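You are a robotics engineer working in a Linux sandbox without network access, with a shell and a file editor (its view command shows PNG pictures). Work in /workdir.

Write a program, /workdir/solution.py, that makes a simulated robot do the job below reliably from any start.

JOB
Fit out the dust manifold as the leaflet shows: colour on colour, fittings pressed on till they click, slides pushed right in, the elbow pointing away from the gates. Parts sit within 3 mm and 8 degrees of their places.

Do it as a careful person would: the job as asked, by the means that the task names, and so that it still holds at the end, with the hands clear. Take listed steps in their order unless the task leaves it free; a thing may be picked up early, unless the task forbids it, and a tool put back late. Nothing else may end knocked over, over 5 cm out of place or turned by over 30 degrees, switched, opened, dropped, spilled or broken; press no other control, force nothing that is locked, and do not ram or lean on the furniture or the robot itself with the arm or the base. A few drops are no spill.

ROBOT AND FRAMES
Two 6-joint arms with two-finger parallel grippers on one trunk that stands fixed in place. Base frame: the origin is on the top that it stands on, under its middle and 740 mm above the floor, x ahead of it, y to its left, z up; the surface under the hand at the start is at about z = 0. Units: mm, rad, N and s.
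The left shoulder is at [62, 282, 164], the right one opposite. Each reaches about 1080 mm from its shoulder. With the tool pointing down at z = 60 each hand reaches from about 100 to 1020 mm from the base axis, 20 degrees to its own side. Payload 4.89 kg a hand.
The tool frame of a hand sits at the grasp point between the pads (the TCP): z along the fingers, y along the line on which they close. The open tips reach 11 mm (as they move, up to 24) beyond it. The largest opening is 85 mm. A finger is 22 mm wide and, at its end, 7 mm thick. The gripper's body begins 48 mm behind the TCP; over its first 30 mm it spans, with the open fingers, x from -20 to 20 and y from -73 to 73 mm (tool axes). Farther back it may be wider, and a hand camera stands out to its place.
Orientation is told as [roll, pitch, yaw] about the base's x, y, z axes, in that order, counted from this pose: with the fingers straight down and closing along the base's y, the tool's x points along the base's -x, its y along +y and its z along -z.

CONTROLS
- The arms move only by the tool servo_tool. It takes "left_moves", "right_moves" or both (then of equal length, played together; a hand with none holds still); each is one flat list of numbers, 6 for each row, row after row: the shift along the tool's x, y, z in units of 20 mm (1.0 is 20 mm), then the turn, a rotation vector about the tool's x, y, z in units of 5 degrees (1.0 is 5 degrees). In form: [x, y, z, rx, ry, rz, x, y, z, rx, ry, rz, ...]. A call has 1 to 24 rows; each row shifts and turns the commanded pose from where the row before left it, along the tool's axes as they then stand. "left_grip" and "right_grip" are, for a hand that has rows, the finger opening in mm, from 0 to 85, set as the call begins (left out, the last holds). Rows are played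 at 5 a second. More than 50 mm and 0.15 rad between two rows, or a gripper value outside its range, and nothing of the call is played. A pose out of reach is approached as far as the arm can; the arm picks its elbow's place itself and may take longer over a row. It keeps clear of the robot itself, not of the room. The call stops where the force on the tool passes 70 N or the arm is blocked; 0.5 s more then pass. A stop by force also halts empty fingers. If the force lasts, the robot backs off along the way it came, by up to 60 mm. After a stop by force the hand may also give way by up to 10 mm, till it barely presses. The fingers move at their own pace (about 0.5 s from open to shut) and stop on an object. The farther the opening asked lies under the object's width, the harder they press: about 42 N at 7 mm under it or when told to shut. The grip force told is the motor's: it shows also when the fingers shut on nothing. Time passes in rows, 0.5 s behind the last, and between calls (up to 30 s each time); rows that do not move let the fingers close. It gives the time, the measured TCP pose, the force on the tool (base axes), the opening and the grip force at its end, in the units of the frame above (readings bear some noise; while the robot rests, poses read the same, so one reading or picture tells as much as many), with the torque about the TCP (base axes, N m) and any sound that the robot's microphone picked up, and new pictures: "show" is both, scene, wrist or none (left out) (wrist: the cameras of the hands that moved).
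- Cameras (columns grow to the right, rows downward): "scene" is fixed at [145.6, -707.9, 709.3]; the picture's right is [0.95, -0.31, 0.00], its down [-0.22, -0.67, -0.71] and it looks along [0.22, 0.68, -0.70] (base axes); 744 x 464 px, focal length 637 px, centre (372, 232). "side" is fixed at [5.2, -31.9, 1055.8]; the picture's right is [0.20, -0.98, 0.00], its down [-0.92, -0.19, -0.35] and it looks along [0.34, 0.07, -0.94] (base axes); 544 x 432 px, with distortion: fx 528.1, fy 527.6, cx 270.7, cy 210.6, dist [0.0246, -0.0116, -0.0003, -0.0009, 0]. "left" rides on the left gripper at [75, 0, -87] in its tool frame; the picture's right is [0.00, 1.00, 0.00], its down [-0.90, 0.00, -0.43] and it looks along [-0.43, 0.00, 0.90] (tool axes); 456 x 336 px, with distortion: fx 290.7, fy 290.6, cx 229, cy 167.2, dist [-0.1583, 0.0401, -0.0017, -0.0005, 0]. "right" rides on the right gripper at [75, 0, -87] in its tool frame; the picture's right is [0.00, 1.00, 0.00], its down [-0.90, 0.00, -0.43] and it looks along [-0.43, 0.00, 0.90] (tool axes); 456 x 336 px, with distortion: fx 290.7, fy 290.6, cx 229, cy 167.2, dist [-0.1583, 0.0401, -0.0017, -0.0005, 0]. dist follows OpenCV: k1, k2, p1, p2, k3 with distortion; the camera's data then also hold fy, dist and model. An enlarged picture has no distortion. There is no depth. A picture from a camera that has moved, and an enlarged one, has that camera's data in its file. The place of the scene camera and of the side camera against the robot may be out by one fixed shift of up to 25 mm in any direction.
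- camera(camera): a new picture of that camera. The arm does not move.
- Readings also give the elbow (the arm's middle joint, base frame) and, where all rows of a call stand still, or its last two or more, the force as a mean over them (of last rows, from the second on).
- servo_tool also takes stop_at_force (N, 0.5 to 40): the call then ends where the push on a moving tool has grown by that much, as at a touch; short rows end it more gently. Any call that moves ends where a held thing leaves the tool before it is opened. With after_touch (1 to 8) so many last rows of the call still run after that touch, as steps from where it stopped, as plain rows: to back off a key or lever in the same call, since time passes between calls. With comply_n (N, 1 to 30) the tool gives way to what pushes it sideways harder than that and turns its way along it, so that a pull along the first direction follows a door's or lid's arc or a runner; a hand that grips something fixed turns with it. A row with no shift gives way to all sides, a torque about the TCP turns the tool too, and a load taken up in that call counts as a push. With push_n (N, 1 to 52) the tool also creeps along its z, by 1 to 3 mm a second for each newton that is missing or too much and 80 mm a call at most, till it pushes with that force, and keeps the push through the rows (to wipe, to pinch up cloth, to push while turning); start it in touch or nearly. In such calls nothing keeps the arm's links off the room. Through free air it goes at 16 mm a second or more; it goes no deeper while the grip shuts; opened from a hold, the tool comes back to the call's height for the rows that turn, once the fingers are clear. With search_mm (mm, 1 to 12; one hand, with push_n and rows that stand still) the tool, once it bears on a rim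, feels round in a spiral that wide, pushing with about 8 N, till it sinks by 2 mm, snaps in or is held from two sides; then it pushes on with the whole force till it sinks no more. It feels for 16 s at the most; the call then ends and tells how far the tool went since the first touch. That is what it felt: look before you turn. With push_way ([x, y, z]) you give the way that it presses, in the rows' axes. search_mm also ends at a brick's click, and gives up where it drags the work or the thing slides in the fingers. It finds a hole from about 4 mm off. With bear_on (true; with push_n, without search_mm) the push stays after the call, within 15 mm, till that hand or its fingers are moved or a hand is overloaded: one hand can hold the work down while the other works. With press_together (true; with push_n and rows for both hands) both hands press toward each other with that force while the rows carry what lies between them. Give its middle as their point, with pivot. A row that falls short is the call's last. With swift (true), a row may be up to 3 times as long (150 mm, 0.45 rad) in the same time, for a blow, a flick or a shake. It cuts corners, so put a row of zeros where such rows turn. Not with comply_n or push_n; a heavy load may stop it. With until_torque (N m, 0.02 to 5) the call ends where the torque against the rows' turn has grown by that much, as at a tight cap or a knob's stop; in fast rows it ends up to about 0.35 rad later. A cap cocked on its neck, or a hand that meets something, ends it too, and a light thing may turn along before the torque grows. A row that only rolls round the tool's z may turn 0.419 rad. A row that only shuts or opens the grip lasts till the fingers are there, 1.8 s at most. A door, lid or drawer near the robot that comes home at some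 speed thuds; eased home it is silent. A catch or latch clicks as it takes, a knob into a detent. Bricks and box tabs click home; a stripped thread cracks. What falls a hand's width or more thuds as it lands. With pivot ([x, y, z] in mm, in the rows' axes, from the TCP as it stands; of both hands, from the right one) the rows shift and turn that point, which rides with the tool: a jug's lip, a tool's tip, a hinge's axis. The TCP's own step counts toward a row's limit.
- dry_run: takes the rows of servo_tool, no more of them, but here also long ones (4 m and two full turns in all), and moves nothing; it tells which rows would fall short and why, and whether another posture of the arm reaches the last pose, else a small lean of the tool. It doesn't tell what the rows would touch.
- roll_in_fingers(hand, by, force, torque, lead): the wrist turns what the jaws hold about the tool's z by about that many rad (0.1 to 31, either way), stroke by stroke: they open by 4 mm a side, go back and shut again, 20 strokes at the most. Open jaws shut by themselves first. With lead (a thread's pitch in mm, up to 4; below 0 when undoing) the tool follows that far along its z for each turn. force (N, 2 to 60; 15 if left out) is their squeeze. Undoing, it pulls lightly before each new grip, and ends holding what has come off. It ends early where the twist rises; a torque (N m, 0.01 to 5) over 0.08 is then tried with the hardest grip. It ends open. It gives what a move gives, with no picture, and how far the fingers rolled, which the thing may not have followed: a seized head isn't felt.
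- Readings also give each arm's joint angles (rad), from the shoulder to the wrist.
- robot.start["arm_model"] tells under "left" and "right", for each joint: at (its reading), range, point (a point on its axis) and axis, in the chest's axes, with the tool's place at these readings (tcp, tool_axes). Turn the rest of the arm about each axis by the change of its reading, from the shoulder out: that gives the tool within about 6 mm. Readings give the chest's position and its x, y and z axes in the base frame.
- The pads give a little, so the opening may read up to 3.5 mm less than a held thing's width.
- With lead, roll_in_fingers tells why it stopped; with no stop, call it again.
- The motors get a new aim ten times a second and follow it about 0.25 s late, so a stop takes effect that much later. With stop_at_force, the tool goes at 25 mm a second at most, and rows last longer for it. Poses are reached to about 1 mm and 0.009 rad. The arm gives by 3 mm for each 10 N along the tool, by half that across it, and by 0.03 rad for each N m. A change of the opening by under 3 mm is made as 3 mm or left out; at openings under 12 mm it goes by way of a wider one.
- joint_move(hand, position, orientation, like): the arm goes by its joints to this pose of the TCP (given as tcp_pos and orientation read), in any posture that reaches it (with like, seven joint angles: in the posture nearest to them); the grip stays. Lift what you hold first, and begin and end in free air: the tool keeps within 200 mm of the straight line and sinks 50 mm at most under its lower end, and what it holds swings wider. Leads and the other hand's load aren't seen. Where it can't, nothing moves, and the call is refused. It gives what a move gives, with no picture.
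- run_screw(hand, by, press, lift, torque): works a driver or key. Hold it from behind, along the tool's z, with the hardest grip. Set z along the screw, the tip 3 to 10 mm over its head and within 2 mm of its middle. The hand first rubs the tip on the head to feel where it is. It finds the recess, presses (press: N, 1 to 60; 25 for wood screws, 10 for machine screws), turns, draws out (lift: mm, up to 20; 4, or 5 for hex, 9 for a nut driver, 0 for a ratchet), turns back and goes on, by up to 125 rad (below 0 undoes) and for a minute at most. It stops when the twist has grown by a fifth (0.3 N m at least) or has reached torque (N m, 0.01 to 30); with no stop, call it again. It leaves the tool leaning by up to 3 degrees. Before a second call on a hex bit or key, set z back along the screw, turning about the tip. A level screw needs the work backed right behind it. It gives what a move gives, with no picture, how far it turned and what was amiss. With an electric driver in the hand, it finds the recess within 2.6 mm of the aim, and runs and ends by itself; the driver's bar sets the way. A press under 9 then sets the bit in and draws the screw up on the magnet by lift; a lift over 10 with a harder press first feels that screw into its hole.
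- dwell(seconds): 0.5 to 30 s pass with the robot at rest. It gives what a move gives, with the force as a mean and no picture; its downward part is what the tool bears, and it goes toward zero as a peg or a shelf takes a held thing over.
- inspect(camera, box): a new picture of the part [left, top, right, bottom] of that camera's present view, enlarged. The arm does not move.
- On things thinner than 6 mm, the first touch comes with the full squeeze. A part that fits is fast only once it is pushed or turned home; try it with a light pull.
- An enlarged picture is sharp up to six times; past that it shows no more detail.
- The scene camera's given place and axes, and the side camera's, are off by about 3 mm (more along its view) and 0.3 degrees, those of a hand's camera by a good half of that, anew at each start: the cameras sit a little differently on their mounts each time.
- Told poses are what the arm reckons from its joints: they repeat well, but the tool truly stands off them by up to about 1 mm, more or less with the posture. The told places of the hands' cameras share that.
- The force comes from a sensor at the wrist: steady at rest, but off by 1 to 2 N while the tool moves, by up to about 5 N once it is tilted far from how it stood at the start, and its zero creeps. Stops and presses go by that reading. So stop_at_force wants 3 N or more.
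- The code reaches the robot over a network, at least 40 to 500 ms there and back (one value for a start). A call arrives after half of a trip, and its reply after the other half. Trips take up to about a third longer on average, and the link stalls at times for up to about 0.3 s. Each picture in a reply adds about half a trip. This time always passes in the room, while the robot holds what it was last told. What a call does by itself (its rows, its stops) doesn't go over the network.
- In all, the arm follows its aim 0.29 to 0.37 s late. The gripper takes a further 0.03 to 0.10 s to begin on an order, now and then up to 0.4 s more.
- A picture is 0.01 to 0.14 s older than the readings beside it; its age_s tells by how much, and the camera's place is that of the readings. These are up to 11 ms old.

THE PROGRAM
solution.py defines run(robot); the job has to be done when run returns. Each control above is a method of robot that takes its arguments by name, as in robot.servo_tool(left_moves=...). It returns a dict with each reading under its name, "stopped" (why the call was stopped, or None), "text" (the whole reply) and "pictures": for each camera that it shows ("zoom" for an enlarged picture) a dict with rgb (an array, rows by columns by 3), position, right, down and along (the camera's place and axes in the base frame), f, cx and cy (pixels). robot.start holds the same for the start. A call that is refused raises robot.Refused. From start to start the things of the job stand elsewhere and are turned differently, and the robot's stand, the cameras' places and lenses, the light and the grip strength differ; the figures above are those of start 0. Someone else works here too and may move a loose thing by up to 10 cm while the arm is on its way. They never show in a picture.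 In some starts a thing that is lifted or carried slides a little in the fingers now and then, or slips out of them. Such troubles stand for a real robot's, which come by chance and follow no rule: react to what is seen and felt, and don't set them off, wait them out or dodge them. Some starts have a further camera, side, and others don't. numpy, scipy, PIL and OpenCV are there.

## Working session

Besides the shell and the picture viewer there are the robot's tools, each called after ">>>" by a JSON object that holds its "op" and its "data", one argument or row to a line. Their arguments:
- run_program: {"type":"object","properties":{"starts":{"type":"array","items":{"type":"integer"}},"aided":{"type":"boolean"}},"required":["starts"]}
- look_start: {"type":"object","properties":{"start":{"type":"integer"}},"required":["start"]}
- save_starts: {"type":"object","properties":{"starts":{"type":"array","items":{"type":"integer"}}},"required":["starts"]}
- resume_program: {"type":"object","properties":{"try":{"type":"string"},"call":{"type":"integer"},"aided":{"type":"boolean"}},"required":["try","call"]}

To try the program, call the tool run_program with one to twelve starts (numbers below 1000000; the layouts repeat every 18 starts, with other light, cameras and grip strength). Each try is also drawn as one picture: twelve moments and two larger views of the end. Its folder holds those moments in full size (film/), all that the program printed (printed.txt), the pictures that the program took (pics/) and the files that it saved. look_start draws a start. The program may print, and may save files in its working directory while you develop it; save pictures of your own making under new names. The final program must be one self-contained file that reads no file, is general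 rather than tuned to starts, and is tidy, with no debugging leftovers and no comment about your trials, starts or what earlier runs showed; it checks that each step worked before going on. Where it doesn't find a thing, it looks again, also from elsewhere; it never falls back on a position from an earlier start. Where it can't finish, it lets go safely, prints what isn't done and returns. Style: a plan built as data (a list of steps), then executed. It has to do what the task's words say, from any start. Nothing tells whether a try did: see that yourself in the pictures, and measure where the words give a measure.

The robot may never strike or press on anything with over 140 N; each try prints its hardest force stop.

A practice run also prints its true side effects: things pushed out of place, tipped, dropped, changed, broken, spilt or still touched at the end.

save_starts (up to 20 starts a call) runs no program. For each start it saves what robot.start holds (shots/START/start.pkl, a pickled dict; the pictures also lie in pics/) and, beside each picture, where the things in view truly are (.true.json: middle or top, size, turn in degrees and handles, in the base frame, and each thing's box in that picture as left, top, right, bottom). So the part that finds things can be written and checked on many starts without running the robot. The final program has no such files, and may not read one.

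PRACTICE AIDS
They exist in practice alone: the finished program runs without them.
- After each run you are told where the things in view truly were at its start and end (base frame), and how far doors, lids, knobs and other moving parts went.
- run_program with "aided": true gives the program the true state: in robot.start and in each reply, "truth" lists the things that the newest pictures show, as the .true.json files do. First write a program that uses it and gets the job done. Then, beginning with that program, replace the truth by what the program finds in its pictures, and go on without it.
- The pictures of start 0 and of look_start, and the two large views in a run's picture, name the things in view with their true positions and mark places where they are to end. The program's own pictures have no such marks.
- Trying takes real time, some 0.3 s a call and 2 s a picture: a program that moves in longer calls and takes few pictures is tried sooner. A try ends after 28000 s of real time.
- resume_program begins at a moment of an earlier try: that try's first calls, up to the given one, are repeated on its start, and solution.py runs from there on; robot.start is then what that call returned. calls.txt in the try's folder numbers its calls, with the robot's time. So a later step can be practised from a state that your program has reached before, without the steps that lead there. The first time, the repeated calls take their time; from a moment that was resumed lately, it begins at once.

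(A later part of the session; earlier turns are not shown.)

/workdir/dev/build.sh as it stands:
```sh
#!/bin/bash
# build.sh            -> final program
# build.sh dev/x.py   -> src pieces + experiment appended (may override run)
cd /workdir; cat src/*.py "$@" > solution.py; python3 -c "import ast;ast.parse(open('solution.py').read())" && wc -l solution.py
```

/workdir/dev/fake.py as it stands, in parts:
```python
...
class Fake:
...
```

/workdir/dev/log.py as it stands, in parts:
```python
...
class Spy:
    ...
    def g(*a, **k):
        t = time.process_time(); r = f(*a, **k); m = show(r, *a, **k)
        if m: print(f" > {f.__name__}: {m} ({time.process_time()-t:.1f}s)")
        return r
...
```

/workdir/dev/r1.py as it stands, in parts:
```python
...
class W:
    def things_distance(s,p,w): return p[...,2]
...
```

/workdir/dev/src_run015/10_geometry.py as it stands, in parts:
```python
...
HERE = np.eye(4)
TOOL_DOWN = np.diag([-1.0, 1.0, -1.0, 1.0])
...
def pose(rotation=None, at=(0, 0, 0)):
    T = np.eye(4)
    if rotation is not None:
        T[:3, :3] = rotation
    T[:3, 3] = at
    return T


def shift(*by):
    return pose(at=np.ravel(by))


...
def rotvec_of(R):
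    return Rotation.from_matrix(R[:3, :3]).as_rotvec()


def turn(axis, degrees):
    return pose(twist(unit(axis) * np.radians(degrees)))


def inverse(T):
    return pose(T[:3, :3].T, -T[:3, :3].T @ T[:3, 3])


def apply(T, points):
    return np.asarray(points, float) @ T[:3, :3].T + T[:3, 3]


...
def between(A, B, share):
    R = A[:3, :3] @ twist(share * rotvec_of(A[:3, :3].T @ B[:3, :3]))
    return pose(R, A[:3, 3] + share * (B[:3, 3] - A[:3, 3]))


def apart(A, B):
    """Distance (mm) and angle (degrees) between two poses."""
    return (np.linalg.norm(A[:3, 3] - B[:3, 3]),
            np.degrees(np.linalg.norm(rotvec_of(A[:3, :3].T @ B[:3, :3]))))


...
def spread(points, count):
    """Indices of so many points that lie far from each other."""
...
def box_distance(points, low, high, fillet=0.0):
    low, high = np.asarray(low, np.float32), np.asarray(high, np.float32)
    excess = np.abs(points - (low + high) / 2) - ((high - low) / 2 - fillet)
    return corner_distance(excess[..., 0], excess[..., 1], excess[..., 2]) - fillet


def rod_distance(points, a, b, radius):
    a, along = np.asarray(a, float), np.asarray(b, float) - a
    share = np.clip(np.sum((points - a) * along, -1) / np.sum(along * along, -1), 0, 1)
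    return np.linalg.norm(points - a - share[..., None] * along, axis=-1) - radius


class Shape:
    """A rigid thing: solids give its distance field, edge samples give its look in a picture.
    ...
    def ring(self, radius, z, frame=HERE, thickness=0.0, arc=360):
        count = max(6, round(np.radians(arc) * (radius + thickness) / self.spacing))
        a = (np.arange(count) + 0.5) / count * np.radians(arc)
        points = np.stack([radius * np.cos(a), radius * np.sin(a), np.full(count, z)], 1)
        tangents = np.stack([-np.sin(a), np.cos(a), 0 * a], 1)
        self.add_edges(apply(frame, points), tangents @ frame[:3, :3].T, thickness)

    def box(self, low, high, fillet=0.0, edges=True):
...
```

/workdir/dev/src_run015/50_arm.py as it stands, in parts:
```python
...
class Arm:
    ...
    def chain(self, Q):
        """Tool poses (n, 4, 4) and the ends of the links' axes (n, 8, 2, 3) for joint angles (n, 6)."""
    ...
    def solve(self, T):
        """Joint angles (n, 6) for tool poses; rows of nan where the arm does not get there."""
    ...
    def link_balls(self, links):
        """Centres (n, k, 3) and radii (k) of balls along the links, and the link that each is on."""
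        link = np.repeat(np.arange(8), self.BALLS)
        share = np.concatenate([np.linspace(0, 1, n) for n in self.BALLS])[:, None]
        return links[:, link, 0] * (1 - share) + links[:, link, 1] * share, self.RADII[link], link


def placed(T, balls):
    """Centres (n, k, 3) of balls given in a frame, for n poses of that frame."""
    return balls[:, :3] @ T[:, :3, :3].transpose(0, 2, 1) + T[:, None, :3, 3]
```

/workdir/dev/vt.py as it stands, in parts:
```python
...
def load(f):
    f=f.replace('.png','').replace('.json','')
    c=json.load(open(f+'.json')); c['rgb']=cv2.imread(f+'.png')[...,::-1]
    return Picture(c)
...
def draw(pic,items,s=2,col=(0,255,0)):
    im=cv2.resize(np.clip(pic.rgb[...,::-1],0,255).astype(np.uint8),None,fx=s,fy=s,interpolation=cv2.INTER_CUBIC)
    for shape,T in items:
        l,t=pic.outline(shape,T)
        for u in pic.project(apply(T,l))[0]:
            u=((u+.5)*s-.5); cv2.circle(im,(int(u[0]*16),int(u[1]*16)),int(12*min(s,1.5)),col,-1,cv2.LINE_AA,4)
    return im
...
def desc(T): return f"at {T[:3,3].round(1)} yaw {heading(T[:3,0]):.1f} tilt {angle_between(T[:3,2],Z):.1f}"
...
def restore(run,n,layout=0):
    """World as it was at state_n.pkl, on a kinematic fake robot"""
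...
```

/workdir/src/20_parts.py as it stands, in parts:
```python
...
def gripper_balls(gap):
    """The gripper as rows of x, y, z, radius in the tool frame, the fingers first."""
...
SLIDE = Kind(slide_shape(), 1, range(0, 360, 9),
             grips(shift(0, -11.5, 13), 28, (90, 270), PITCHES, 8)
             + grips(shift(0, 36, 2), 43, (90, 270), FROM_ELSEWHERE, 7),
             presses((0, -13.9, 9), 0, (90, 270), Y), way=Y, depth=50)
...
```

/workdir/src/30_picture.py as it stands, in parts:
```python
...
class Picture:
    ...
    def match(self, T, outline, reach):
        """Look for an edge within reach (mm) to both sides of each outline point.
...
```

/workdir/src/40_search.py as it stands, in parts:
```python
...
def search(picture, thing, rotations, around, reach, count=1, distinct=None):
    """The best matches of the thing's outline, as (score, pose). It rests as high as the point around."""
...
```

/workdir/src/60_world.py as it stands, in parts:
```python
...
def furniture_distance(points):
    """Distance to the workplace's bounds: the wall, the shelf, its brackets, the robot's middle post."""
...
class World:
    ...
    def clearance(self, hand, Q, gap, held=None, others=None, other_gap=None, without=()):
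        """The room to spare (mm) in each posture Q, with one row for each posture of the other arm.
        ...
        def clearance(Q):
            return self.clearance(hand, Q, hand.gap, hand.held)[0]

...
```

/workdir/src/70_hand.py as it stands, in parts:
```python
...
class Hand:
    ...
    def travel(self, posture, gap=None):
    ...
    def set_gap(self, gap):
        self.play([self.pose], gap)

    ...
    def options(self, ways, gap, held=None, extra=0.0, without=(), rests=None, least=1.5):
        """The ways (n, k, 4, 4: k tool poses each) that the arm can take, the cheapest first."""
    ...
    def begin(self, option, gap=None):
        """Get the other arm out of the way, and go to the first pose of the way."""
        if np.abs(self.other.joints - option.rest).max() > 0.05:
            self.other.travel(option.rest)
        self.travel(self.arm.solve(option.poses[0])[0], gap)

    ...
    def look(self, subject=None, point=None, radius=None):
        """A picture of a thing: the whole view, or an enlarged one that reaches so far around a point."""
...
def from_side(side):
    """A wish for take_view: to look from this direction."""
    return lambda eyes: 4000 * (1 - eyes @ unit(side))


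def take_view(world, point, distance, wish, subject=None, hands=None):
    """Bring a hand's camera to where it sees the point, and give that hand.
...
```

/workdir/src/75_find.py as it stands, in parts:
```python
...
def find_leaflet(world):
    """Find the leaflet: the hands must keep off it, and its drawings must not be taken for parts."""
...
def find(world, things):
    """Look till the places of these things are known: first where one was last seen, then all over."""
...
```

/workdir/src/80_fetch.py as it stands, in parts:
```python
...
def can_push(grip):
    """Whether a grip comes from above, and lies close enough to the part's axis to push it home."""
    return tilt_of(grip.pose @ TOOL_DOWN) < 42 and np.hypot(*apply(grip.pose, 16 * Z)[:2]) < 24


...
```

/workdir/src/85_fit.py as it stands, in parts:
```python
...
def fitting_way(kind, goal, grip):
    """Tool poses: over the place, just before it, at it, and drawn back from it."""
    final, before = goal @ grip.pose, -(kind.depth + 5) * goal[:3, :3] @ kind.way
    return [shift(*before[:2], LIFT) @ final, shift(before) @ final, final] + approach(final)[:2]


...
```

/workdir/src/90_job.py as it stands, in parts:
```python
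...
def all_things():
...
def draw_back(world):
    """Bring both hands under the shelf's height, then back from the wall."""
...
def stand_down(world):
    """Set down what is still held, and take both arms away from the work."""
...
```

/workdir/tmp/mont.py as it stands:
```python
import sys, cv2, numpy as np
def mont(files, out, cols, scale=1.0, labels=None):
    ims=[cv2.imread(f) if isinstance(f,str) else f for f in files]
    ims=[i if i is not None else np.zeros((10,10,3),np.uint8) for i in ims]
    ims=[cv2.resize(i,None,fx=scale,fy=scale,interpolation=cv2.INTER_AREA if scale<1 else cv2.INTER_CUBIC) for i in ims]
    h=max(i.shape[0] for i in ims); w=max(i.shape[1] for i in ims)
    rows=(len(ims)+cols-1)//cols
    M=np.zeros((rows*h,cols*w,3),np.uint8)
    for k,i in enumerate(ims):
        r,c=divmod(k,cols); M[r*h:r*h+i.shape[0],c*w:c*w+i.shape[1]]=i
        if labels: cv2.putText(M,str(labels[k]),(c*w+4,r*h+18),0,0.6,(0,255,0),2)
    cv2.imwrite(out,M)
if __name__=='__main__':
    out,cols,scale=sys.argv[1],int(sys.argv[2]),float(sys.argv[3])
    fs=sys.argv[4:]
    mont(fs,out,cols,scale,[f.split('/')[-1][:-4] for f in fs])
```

```bash
cd /workdir && export OMP_NUM_THREADS=1 OPENBLAS_NUM_THREADS=1 && cat > dev/k1.py <<'EOF'
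import sys; sys.path.insert(0,'dev')
from vt import *
np.set_printoptions(suppress=True,precision=1,linewidth=200)
def why(world,hand,Q,gap,held=None,rest=None,without=()):
    """print the closest pairs"""
    arm, gripper = hand.arm, gripper_balls(gap); T, links = arm.chain(Q); tool = placed(T, gripper)
    centres, radii, link = arm.link_balls(links)
    centres, radii = np.concatenate([centres, tool], 1)[0], np.concatenate([radii, gripper[:, 3]]); link = np.concatenate([link, np.full(len(gripper), 8)])
    allowance = np.where(link < 8, 12, np.where(radii > 15, 4, 0)); mv=link>1; out={}
    def add(n,d,m): k=np.argmin(np.where(m,d,1e9)); out[n]=(round(d[k],1),int(link[k]),round(radii[k]))
    add('things',world.things_distance(centres,without)-radii-allowance,mv); add('furn',furniture_distance(centres)-radii-10,mv)
    for own, first, margin in ((0, 5, 32), (1, 5, 30), (2, 5, 30), (4, 8, 22), (5, 8, 0)):
        add(f'own{own}',rod_distance(centres,*links[0,own],arm.RADII[own])-radii-margin,link>=first)
    To,lo=hand.other.arm.chain(hand.other.joints if rest is None else rest)
    for j in range(8): add(f'oth{j}',rod_distance(centres,*lo[0,j],arm.RADII[j])-radii-22,link>=0)
    b=gripper_balls(hand.other.gap); add('othgrip',(cdist(centres,placed(To,b)[0])-b[:,3]).min(1)-radii-2,link>=0)
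    return sorted(out.items(),key=lambda x:x[1][0])[:2]
if __name__=='__main__':
    w,plan=restore('017_start25',247); step=plan[8]; seat=w.things[step.host].pose@step.seat; print(step.name,desc(seat))
    for hand in w.hands:
        for grip in SLIDE.grips:
            if not can_push(grip): continue
            way=fitting_way(SLIDE,seat,grip); Q=hand.arm.solve(way)
            print(hand.side,round(grip.pitch),desc(grip.pose))
            for T,q in list(zip(way,Q))[:3]: print('    ',T[:3,3],'nan' if np.isnan(q).any() else why(w,hand,q,grip.opening,rest=hand.other.rests[2]))
    # start 20
    w,plan=restore('017_start20',422)
    P=lambda p,o:pose(Rotation.from_euler('xyz',o).as_matrix(),p)@TOOL_DOWN
    w.right.joints=w.right.arm.solve(P([220.7, 94.8, 239.9],[0.001, 0.262, 2.093]))[0]; w.right.gap=57.7
    q=w.left.arm.solve(P([361.7, 679.3, 235.8],[-0.082, 0.096, 1.089]))[0]; print(q,w.left.rests[0],why(w,w.left,q,41),why(w,w.left,w.left.rests[0],41))
EOF
python3 dev/k1.py
```

```text
blue gate's slide at [132.   11.2  78.6] yaw -145.8 tilt 0.0
left 0 at [  0.  -11.5  29.1] yaw -90.0 tilt 180.0
     [ 94.6  66.2 195.7] [('furn', (np.float64(37.5), 8, 3)), ('own5', (np.float64(63.5), 8, 39))]
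     [ 94.6  66.2 107.7] [('furn', (np.float64(-9.2), 8, 8)), ('things', (np.float64(44.1), 8, 3))]
     [125.5  20.7 107.7] [('furn', (np.float64(1.1), 8, 8)), ('things', (np.float64(2.3), 8, 3))]
left 15 at [ 0.  -6.6 31.1] yaw -90.0 tilt 165.0
     [ 97.3  62.2 197.7] [('furn', (np.float64(38.2), 8, 3)), ('own5', (np.float64(63.5), 8, 39))]
     [ 97.3  62.2 109.7] [('furn', (np.float64(-10.7), 8, 8)), ('things', (np.float64(44.9), 8, 3))]
     [128.3  16.7 109.7] [('things', (np.float64(2.8), 8, 3)), ('furn', (np.float64(9.0), 8, 8))]
left 15 at [ -0.  -16.4  31.1] yaw -90.0 tilt 165.0
     [ 91.9  70.2 197.7] [('furn', (np.float64(38.1), 8, 8)), ('own5', (np.float64(63.4), 8, 39))]
     [ 91.9  70.2 109.7] [('furn', (np.float64(0.3), 8, 8)), ('things', (np.float64(46.9), 8, 3))]
     [122.8  24.7 109.7] [('furn', (np.float64(-5.5), 8, 8)), ('things', (np.float64(3.6), 8, 3))]
left 30 at [ 0.  -0.9 31.4] yaw -90.0 tilt 150.0
     [100.6  57.4 198. ] [('furn', (np.float64(38.5), 8, 3)), ('own5', (np.float64(63.5), 8, 39))]
     [100.6  57.4 110. ] [('furn', (np.float64(-8.4), 8, 8)), ('things', (np.float64(40.5), 8, 8))]
     [131.5  11.9 110. ] [('things', (np.float64(2.5), 8, 3)), ('furn', (np.float64(16.0), 8, 8))]
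left 30 at [ -0.  -22.1  31.4] yaw -90.0 tilt 150.0
     [ 88.6  75.  198. ] [('furn', (np.float64(42.3), 8, 3)), ('own5', (np.float64(63.1), 8, 39))]
     [ 88.6  75.  110. ] [('furn', (np.float64(6.3), 8, 6)), ('own0', (np.float64(10.5), 5, 44))]
     [119.6  29.5 110. ] [('furn', (np.float64(-13.9), 8, 8)), ('things', (np.float64(7.7), 8, 3))]
left 0 at [  0.  -11.5  29.1] yaw 90.0 tilt 180.0
     [ 94.6  66.2 195.7] nan
     [ 94.6  66.2 107.7] nan
     [125.5  20.7 107.7] nan
left 15 at [ -0.  -16.4  31.1] yaw 90.0 tilt 165.0
     [ 91.9  70.2 197.7] nan
     [ 91.9  70.2 109.7] nan
     [122.8  24.7 109.7] nan
left 15 at [ 0.  -6.6 31.1] yaw 90.0 tilt 165.0
     [ 97.3  62.2 197.7] nan
     [ 97.3  62.2 109.7] nan
     [128.3  16.7 109.7] nan
left 30 at [ -0.  -22.1  31.4] yaw 90.0 tilt 150.0
     [ 88.6  75.  198. ] nan
     [ 88.6  75.  110. ] nan
     [119.6  29.5 110. ] nan
left 30 at [ 0.  -0.9 31.4] yaw 90.0 tilt 150.0
     [100.6  57.4 198. ] nan
     [100.6  57.4 110. ] nan
     [131.5  11.9 110. ] nan
right 0 at [  0.  -11.5  29.1] yaw -90.0 tilt 180.0
     [ 94.6  66.2 195.7] [('furn', (np.float64(37.5), 8, 3)), ('own5', (np.float64(63.4), 8, 39))]
     [ 94.6  66.2 107.7] [('furn', (np.float64(-9.2), 8, 8)), ('things', (np.float64(44.1), 8, 3))]
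     [125.5  20.7 107.7] [('furn', (np.float64(1.1), 8, 8)), ('things', (np.float64(2.3), 8, 3))]
right 15 at [ 0.  -6.6 31.1] yaw -90.0 tilt 165.0
     [ 97.3  62.2 197.7] [('furn', (np.float64(38.2), 8, 3)), ('own5', (np.float64(63.4), 8, 39))]
     [ 97.3  62.2 109.7] [('furn', (np.float64(-10.7), 8, 8)), ('things', (np.float64(44.9), 8, 3))]
     [128.3  16.7 109.7] [('things', (np.float64(2.8), 8, 3)), ('furn', (np.float64(9.0), 8, 8))]
right 15 at [ -0.  -16.4  31.1] yaw -90.0 tilt 165.0
     [ 91.9  70.2 197.7] [('furn', (np.float64(22.3), 6, 44)), ('own5', (np.float64(62.0), 8, 39))]
     [ 91.9  70.2 109.7] [('furn', (np.float64(0.3), 8, 8)), ('things', (np.float64(46.9), 8, 3))]
     [122.8  24.7 109.7] [('furn', (np.float64(-5.5), 8, 8)), ('things', (np.float64(3.6), 8, 3))]
right 30 at [ 0.  -0.9 31.4] yaw -90.0 tilt 150.0
     [100.6  57.4 198. ] [('furn', (np.float64(38.5), 8, 3)), ('own5', (np.float64(63.4), 8, 39))]
     [100.6  57.4 110. ] [('furn', (np.float64(-8.4), 8, 8)), ('things', (np.float64(40.5), 8, 8))]
     [131.5  11.9 110. ] [('things', (np.float64(2.5), 8, 3)), ('furn', (np.float64(16.0), 8, 8))]
right 30 at [ -0.  -22.1  31.4] yaw -90.0 tilt 150.0
     [ 88.6  75.  198. ] [('furn', (np.float64(26.9), 6, 44)), ('own5', (np.float64(58.8), 8, 39))]
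     [ 88.6  75.  110. ] [('furn', (np.float64(6.3), 8, 6)), ('things', (np.float64(50.8), 8, 3))]
     [119.6  29.5 110. ] [('furn', (np.float64(-13.9), 8, 8)), ('things', (np.float64(7.7), 8, 3))]
right 0 at [  0.  -11.5  29.1] yaw 90.0 tilt 180.0
     [ 94.6  66.2 195.7] [('furn', (np.float64(37.5), 8, 3)), ('own5', (np.float64(63.4), 8, 39))]
     [ 94.6  66.2 107.7] [('furn', (np.float64(-9.2), 8, 8)), ('things', (np.float64(44.1), 8, 3))]
     [125.5  20.7 107.7] [('furn', (np.float64(1.1), 8, 8)), ('things', (np.float64(2.3), 8, 3))]
right 15 at [ -0.  -16.4  31.1] yaw 90.0 tilt 165.0
     [ 91.9  70.2 197.7] [('furn', (np.float64(22.3), 6, 44)), ('own4', (np.float64(55.6), 8, 21))]
     [ 91.9  70.2 109.7] [('furn', (np.float64(0.3), 8, 8)), ('things', (np.float64(46.9), 8, 3))]
     [122.8  24.7 109.7] [('furn', (np.float64(-5.5), 8, 8)), ('things', (np.float64(3.6), 8, 3))]
right 15 at [ 0.  -6.6 31.1] yaw 90.0 tilt 165.0
     [ 97.3  62.2 197.7] [('furn', (np.float64(38.2), 8, 3)), ('own5', (np.float64(63.4), 8, 39))]
     [ 97.3  62.2 109.7] [('furn', (np.float64(-10.7), 8, 8)), ('things', (np.float64(44.9), 8, 3))]
     [128.3  16.7 109.7] [('things', (np.float64(2.8), 8, 3)), ('furn', (np.float64(9.0), 8, 8))]
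right 30 at [ -0.  -22.1  31.4] yaw 90.0 tilt 150.0
     [ 88.6  75.  198. ] [('furn', (np.float64(26.9), 6, 44)), ('own4', (np.float64(39.1), 8, 21))]
     [ 88.6  75.  110. ] [('furn', (np.float64(6.3), 8, 6)), ('own4', (np.float64(39.1), 8, 21))]
     [119.6  29.5 110. ] [('furn', (np.float64(-13.9), 8, 8)), ('things', (np.float64(7.7), 8, 3))]
right 30 at [ 0.  -0.9 31.4] yaw 90.0 tilt 150.0
     [100.6  57.4 198. ] [('furn', (np.float64(38.5), 8, 3)), ('own5', (np.float64(63.4), 8, 39))]
     [100.6  57.4 110. ] [('furn', (np.float64(-8.4), 8, 8)), ('things', (np.float64(32.2), 8, 21))]
     [131.5  11.9 110. ] [('things', (np.float64(2.5), 8, 3)), ('furn', (np.float64(16.0), 8, 8))]
[-1.1 -0.2  2.   1.7  1.5 -0. ] [-1.  -0.3  2.   1.8  1.6 -0. ] [('oth6', (np.float64(27.8), 2, 52)), ('oth7', (np.float64(28.1), 2, 52))] [('oth7', (np.float64(14.0), 2, 52)), ('oth6', (np.float64(14.1), 2, 52))]
```

```bash
cd /workdir && export OMP_NUM_THREADS=1 OPENBLAS_NUM_THREADS=1 && cat > dev/k2.py <<'EOF'
import sys; sys.path.insert(0,'dev')
from vt import *
c=[]
for f in glob.glob('runs/01[5-7]_*/pics/*.json')+glob.glob('runs/00[89]_*/pics/*.json'):
    if 'true' in f or 'zoom' in f: continue
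    j=json.load(open(f))
    if 'along' not in j: continue
    R=np.column_stack([j['right'],j['down'],j['along']]); p=(np.array([20,0,100.])-j['position'])@R
    if p[2]>50 and abs(p[0]/p[2])<.55 and abs(p[1]/p[2])<.42 and p[2]<520: c.append((np.linalg.norm(p),f,np.round(j['position'])))
c.sort(key=lambda x:x[0]); print(len(c))
E=np.array([x[2] for x in c]); pick=spread(E,6); ims=[]
sh=Shape(4); sh.box((-100,-30,95),(66,30,130)); sh.ring(50,0); sh.ring(50,60)
for k in pick:
    print(c[k]); ims.append(draw(load(c[k][1]),[(sh,HERE)],1.2))
cv2.imwrite('tmp/a.png',np.vstack([np.hstack(ims[k:k+3]) for k in (0,3)]))
EOF
python3 dev/k2.py
```

```text
4
(np.float64(376.1968925070934), 'runs/016_start10/pics/752_left.json', array([-54., 273., 348.]))
(np.float64(391.43195493868507), 'runs/016_start4/pics/440_right.json', array([  92., -265.,  379.]))
(np.float64(389.8783361029811), 'runs/016_start10/pics/689_right.json', array([  94., -264.,  377.]))
(np.float64(376.1968925070934), 'runs/016_start10/pics/752_left.json', array([-54., 273., 348.]))
(np.float64(376.1968925070934), 'runs/016_start10/pics/752_left.json', array([-54., 273., 348.]))
(np.float64(376.1968925070934), 'runs/016_start10/pics/752_left.json', array([-54., 273., 348.]))
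```

View /workdir/tmp/a.png

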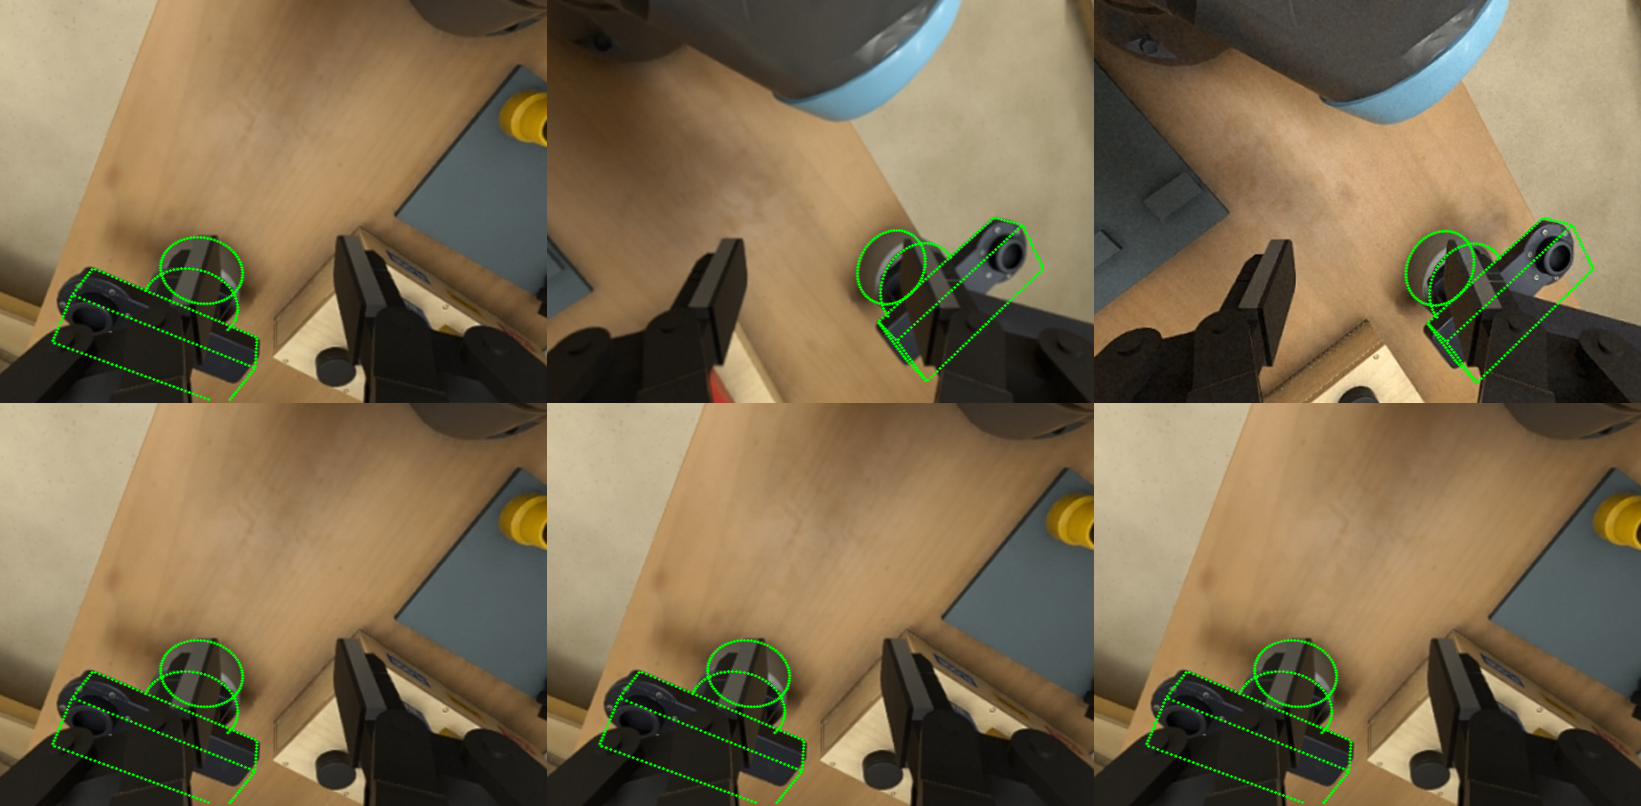

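```bash
cd /workdir && cat > dev/e10.py <<'EOF'


import pickle
def rows_of(start, poses):
    steps = [inverse(a) @ b for a, b in zip([start, *poses], poses)]
    return np.round([np.r_[s[:3, 3] / 20, np.degrees(rotvec_of(s)) / 5] for s in steps], 5).ravel().tolist()
def run(robot):
    world = World(robot, all_things()); draw_back(world); find_leaflet(world); find(world, [world.base])
    rng = np.random.default_rng(3); out = []
    P = np.array([20, 0, 110.])
    for side in ((0,0,1),(1,0,1.2),(0.3,1,1),(0.3,-1,1),(0.2,1,.45),(1,.5,.5)):
        try:
            h = take_view(world, P, 260, from_side(side)); h.look(None, P, 110)
        except Trouble as t: print(t)
    stand_down(world)
    L, R = world.left, world.right
    R.travel(R.rests[1]); L.set_gap(28)
    # the gripper near the post
    for k in range(90):
        a = rng.uniform(-0.5, 1.5); yaw = rng.uniform(-180, 180); z = rng.choice([100, 108, 130])
        T0 = shift(170 * np.cos(a) + 20, 170 * np.sin(a), z) @ turn(Z, yaw) @ turn(Y, rng.choice([0, 15, -15])) @ TOOL_DOWN
        line = [shift(-d * np.cos(a), -d * np.sin(a), 0) @ T0 for d in np.linspace(30, 150, 20)]
        Q = L.arm.solve(line)
        if np.isnan(Q).any(): continue
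        lead = list(L.arm.chain(np.linspace(L.joints, L.arm.solve(shift(0, 0, 120) @ line[0])[0], 5)[1:])[0])
        try: r = robot.dry_run(left_moves=rows_of(L.pose, lead + line))
        except robot.Refused as e: continue
        out.append(dict(tag='post', poses=np.array(lead + line), other=R.joints.copy(), text=r['text'], gap=L.gap, ogap=R.gap))
    # one arm against the other
    for k in range(14):
        T = shift(rng.uniform(150, 400), rng.uniform(-150, 330), rng.uniform(200, 280)) @ turn(Z, rng.uniform(-180, 180)) @ turn(Y, rng.uniform(-30, 30)) @ TOOL_DOWN
        opts = R.options([[T]], R.gap, least=40)
        if not opts: continue
        try: R.begin(opts[0])
        except Trouble as t: print(t); continue
        n = 0
        for _ in range(600):
            q = L.rests[0] + rng.normal(size=6) * [0.7, 0.35, 0.4, 0.5, 0.35, 1.2]
            if np.any(q < L.arm.low) or np.any(q > L.arm.high): continue
            Q = np.linspace(L.joints, q, 60)
            if np.isnan(L.arm.solve(L.arm.chain(Q)[0])).any(): continue
            c = world.clearance(L, Q, L.gap, others=[R.joints, R.rests[2]])
            bad = np.flatnonzero(c[0] < -15)
            if not len(bad) or c[1][:bad[0] + 1].min() < 25: continue
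            j = max(np.flatnonzero(c[0] < 70)[0] - 1, 1)
            Q = np.vstack([np.linspace(Q[0], Q[j], 7)[1:], np.linspace(Q[j], Q[bad[0]], 19)[1:]])
            poses = L.arm.chain(Q)[0]
            try: r = robot.dry_run(left_moves=rows_of(L.pose, list(poses)))
            except robot.Refused as e: continue
            out.append(dict(tag='arm', poses=poses, other=R.joints.copy(), text=r['text'], gap=L.gap, ogap=R.gap)); n += 1
            if n == 22: break
    pickle.dump(out, open('dry.pkl', 'wb')); print(len(out))
EOF
dev/build.sh dev/e10.py
```

```text
1941 solution.py
```

>>> {"op": "run_program", "data": {
  "starts": [21]
}}

```text
start 21: the program ran to its end; ended at 124 s after 166 calls; force stops 0; side effects: none; picture: runs/018_start21/film.png
truly, at the start (base frame, mm): manifold base middle [337.0, -68.0, 37.0], turned -92.0 degrees; gate slide middle [244.0, -301.0, 29.0], turned -88.0 degrees; gate slide middle [331.0, -297.0, 29.0], turned -88.0 degrees; gate slide middle [419.0, -294.0, 29.0], turned -88.0 degrees; red blast gate middle [315.0, 239.0, 29.0], turned -65.0 degrees; red hose cuff middle [419.0, 322.0, 31.0], turned 81.0 degrees; yellow blast gate middle [448.0, 167.0, 29.0], turned 158.0 degrees; yellow hose cuff middle [187.0, 281.0, 31.0], turned 7.0 degrees; blue blast gate middle [213.0, 154.0, 29.0], turned -93.0 degrees; blue hose cuff middle [410.0, 251.0, 34.0], turned 5.0 degrees; outlet elbow middle [413.0, -358.0, 29.0], turned -63.0 degrees; blanking cap middle [267.0, -374.0, 18.0], turned 53.0 degrees; blanking cap middle [336.0, -387.0, 18.0], turned -88.0 degrees; leaflet middle [596.0, -67.0, 133.0], turned -90.0 degrees; gate board middle [325.0, 220.0, 5.0], turned -90.0 degrees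; slide board middle [334.0, -342.0, 9.0], turned -88.0 degrees
truly, at the end (base frame, mm): manifold base middle [337.0, -68.0, 37.0], turned -92.0 degrees; gate slide middle [244.0, -301.0, 29.0], turned -88.0 degrees; gate slide middle [331.0, -297.0, 29.0], turned -88.0 degrees; gate slide middle [419.0, -294.0, 29.0], turned -88.0 degrees; red blast gate middle [315.0, 239.0, 29.0], turned -65.0 degrees; red hose cuff middle [419.0, 322.0, 31.0], turned 81.0 degrees; yellow blast gate middle [448.0, 167.0, 29.0], turned 158.0 degrees; yellow hose cuff middle [187.0, 281.0, 31.0], turned 7.0 degrees; blue blast gate middle [213.0, 154.0, 29.0], turned -93.0 degrees; blue hose cuff middle [410.0, 251.0, 34.0], turned 5.0 degrees; outlet elbow middle [413.0, -358.0, 29.0], turned -63.0 degrees; blanking cap middle [267.0, -374.0, 18.0], turned 53.0 degrees; blanking cap middle [336.0, -387.0, 18.0], turned -88.0 degrees; slide board middle [334.0, -342.0, 9.0], turned -88.0 degrees; leaflet middle [596.0, -67.0, 133.0], turned -90.0 degrees
131
```

```bash
cd /workdir && export OMP_NUM_THREADS=1 OPENBLAS_NUM_THREADS=1 && cat > dev/k3.py <<'EOF'
import sys; sys.path.insert(0,'dev')
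from vt import *
fs=sorted(glob.glob('runs/018_start21/pics/*zoom*.png'),key=lambda f:int(os.path.basename(f).split('_')[0]))[-6:]
sh=Shape(4); sh.box((-100,-30,95),(66,30,130)); ims=[]
for f in fs:
    p=load(f); print(f,p.eye.round(),p.size); im=draw(p,[(sh,HERE)],1.2); ims.append(cv2.resize(np.uint8(255*(im/255)**.6),(547,403)))
cv2.imwrite('tmp/a.png',np.vstack([np.hstack(ims[k:k+3]) for k in (0,3)]))
D=pickle.load(open('runs/018_start21/dry.pkl','rb'))
import collections
print(collections.Counter(d['tag'] for d in D))
for t in ('post','arm'):
    for d in [d for d in D if d['tag']==t][:3]: print(t,d['text'][:420])
EOF
python3 dev/k3.py
```

```text
runs/018_start21/pics/012_zoom.png [101.  32. 355.] [456 334]
runs/018_start21/pics/014_zoom.png [100.  32. 355.] [456 334]
runs/018_start21/pics/016_zoom.png [ 80. 151. 314.] [456 334]
runs/018_start21/pics/019_zoom.png [  92. -124.  327.] [456 334]
runs/018_start21/pics/021_zoom.png [ 71. 154. 313.] [456 334]
runs/018_start21/pics/024_zoom.png [163.  77. 314.] [456 334]
Counter({'post': 80, 'arm': 51})
post left hand would fall short: row 20, 21, 22, 23, 24 (row 20: the arm would meet the robot's body; short by 5.0 mm and 0.0 rad; no clear posture reaches the last pose from here)
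post left hand would fall short: row 18, 19, 20, 21, 22, 23, 24 (row 18: the arm would meet the robot's body; short by 7.0 mm and 0.0 rad; no clear posture reaches the last pose from here)
post left hand would fall short: row 24 (row 24: the arm would meet the robot's body; short by 4.0 mm and 0.0 rad; no clear posture reaches the last pose from here; it does with the tool turned by [0.227, -0.14, 0.0] rad about the base axes)
arm every row is in reach
arm left hand would fall short: row 19, 20, 21, 22, 23, 24 (row 19: the arm would meet the other arm; short by 10.0 mm and 0.017 rad; another posture of the arm reaches the last pose)
arm left hand would fall short: row 19, 20, 21, 22, 23, 24 (row 19: the arm would meet the other arm; short by 5.0 mm and 0.017 rad; another posture of the arm reaches the last pose)
```

View /workdir/tmp/a.png

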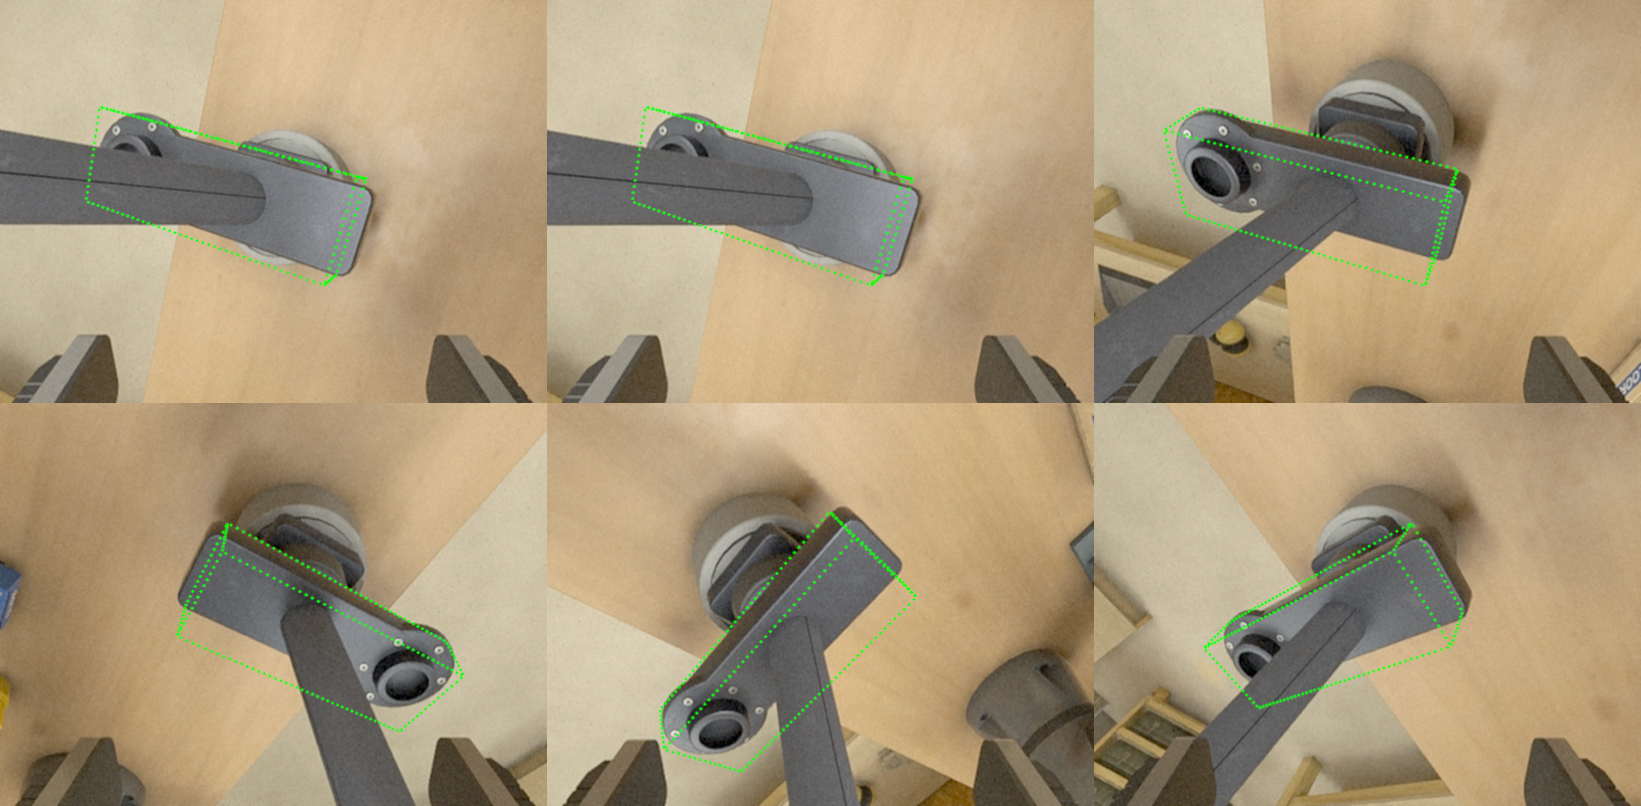

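```bash
cd /workdir && export OMP_NUM_THREADS=1 OPENBLAS_NUM_THREADS=1 && cat > dev/k3.py <<'EOF'
import sys; sys.path.insert(0,'dev')
from vt import *
from fake import Fake
np.set_printoptions(suppress=True,precision=0,linewidth=200)
fs=sorted(glob.glob('runs/018_start21/pics/*zoom*.png'),key=lambda f:int(os.path.basename(f).split('_')[0]))[-5:]
P=[load(f) for f in fs]; res=[]
for z in range(100,135,2):
  for hw in np.arange(24,33,1.):
    best=(0,0)
    for xm in np.arange(66,82,1.):
        pts=np.array([(x,s*hw,z) for x in range(-40,60,3) for s in (-1,1)]+[(xm,y,z) for y in np.arange(-20,20,1)])
        tan=np.array([(1,0,0)]*68+[(0,1,0)]*40,float); sc=0
        for p in P:
            _,_,o,w=p.match(HERE,(pts,tan),1.5); sc+=np.mean(w*np.exp(-(o/.8)**2))
        best=max(best,(sc/5,xm))
    res.append((round(best[0],2),z,hw,best[1]))
print(sorted(res)[::-1][:6])
D=pickle.load(open('runs/018_start21/dry.pkl','rb')); w=World(Fake(3),all_things()); L,R=w.hands
def first(d):
    m=re.search(r'\(row (\d+): ([^;]*); short by ([\d.]+) mm',d['text']); return m and (int(m[1])-1,m[2],float(m[3]))
print('post: distance of ball groups to plate / foot / pole at the limit')
rows=[]
for d in D:
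    f=first(d)
    if d['tag']=='post' and f and f[0]>4 and 'body' in f[1]:
        a,b=d['poses'][f[0]-1],d['poses'][f[0]]; T=between(b,a,min(1,f[2]/apart(a,b)[0])); g=gripper_balls(d['gap']); c=apply(T,g[:,:3])
        dd=box_distance(c,(-100,-27,98),(75,27,114))-g[:,3]; foot=rod_distance(c,(0,0,0),(0,0,60),50)-g[:,3]; pole=rod_distance(c,(0,0,130),(-140,0,800),20)-g[:,3]
        old=box_distance(c,(-100,-30,95),(66,30,130))-g[:,3]
        rows.append((T[2,3],dd.min(),dd.argmin(),foot.min(),pole.min(),old.min(),*T[:2,3]))
rows=np.array(sorted(rows,key=lambda r:r[1])); print(len(rows)); print(rows[np.linspace(0,len(rows)-1,22).astype(int)])
EOF
python3 dev/k3.py
```

```text
[(np.float64(0.58), 110, np.float64(25.0), np.float64(75.0)), (np.float64(0.56), 110, np.float64(27.0), np.float64(75.0)), (np.float64(0.54), 108, np.float64(26.0), np.float64(75.0)), (np.float64(0.52), 110, np.float64(28.0), np.float64(75.0)), (np.float64(0.52), 108, np.float64(27.0), np.float64(75.0)), (np.float64(0.52), 106, np.float64(29.0), np.float64(74.0))]
post: distance of ball groups to plate / foot / pole at the limit
76
[[108. -14.  19.  -1. -17. -21.  56.  -6.]
 [108. -14.   8.  -5.  -7. -24.  54.  19.]
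 [100. -13.  16.  -1. -13. -24.  69.   5.]
 [100. -13.   5.  -1. -10. -22.  64.  12.]
 [108. -13.   8.  -6. -10. -22.  50.  -2.]
 [108. -12.   4.  -1. -12. -23.  60.  20.]
 [108. -12.   8.  -6.   9.  -9.  50.  21.]
 [100. -11.   5.  -0.  -5. -14.  46.  43.]
 [100. -11.  16.  22. -17. -11.  72.  26.]
 [130.  -9.  13.   3.   3. -20.  29.  23.]
 [130.  -9.   0.   4.   3. -20.  39.  18.]
 [130.  -8.   2.   8.  -8. -19.  54.  10.]
 [100.  -6.   5.   1. -11. -12.  58.  42.]
 [108.  -4.  16.  27. -10.  -1.  69.  38.]
 [130.  -2.   0.  14. -10.  -6.  52.  40.]
 [130.  -1.  14.  10. -12.  -7.  31.  37.]
 [100.   4.  31.  20.   5. -10.  43.  70.]
 [100.   6.  46.  39. -11.   1.  92.  27.]
 [100.  10.  23.   8.   1.   2.  30.  63.]
 [108.  15.  39.  23.  -7.   3.  39.  65.]
 [100.  24.  31.  46. -13.  24. 122.  10.]
 [100.  38.  31.  35. -15.  32.  32.  88.]]
```

```bash
cd /workdir && export OMP_NUM_THREADS=1 OPENBLAS_NUM_THREADS=1 && cat > dev/k4.py <<'EOF'
import sys; sys.path.insert(0,'dev')
from vt import *
from fake import Fake
np.set_printoptions(suppress=True,precision=0,linewidth=200)
D=pickle.load(open('runs/018_start21/dry.pkl','rb')); w=World(Fake(3),all_things()); L,R=w.hands
def first(d):
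    m=re.search(r'\(row (\d+): ([^;]*); short by ([\d.]+) mm',d['text']); return m and (int(m[1])-1,m[2],float(m[3]))
def balls(h,q,gap):
    T,l=h.arm.chain(q); c,r,k=h.arm.link_balls(l); g=gripper_balls(gap)
    return np.vstack([c[0],placed(T,g)[0]]),np.r_[r,g[:,3]],np.r_[k,np.where(g[:,3]>15,8,9)]
def pairs(T,d):
    a,b=balls(L,L.arm.solve(T)[0],d['gap']),balls(R,d['other'],d['ogap']); M=cdist(a[0],b[0])-a[1][:,None]-b[1]
    return np.array([[M[a[2]==i][:,b[2]==j].min() for j in range(10)] for i in range(10)])
for d in D:
    if d['tag']!='arm': continue
    f=first(d)
    if f and 'other' in f[1]:
        a,b=d['poses'][f[0]-1],d['poses'][f[0]]; T=between(b,a,min(1,f[2]/apart(a,b)[0])); M=pairs(T,d)
        o=np.argsort(M.ravel())[:2]; d['M']=M; d['s']=' '.join(f"{k//10}-{k%10}:{M.ravel()[k]:.0f}" for k in o)
print(' | '.join(d['s'] for d in sorted([d for d in D if 'M' in d],key=lambda d:d['M'].min())))
print('no refusal',[round(pairs(d['poses'][-1],d).min()) for d in D if d['tag']=='arm' and not first(d)])
EOF
python3 dev/k4.py
```

```text
9-8:-11 9-7:-5 | 6-9:-1 5-9:9 | 3-7:14 3-6:14 | 3-6:15 3-7:16 | 3-6:15 3-7:17 | 3-6:17 3-7:18 | 3-6:18 3-7:18 | 3-7:18 3-6:20 | 3-7:19 3-6:19 | 3-6:19 3-7:20 | 3-7:19 3-6:22 | 3-7:20 3-6:21 | 3-7:20 3-6:23 | 3-7:20 3-6:21 | 3-7:21 3-6:22 | 3-7:21 3-6:27 | 3-6:22 3-7:22 | 3-7:22 3-6:23 | 3-7:22 3-6:22 | 3-6:22 3-7:22 | 3-7:22 3-6:30 | 3-7:22 3-6:23 | 3-7:24 3-6:24 | 3-7:30 3-6:35 | 3-7:30 3-6:36 | 3-7:31 3-6:36 | 3-7:31 3-6:36 | 3-7:31 3-6:36 | 3-7:31 3-6:36 | 3-7:33 3-6:37 | 3-7:33 3-6:38 | 3-7:33 3-6:38 | 3-7:34 2-6:38 | 3-7:34 2-6:39 | 3-7:34 2-6:39 | 2-6:35 2-7:38 | 3-7:35 2-6:39 | 2-6:35 2-7:36 | 3-7:35 2-6:39 | 2-6:36 3-7:38 | 3-7:36 2-6:38 | 2-6:36 3-7:37 | 2-6:37 3-7:38
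no refusal [5, -7, -21, -26, -15, 5, 3, -15]
```

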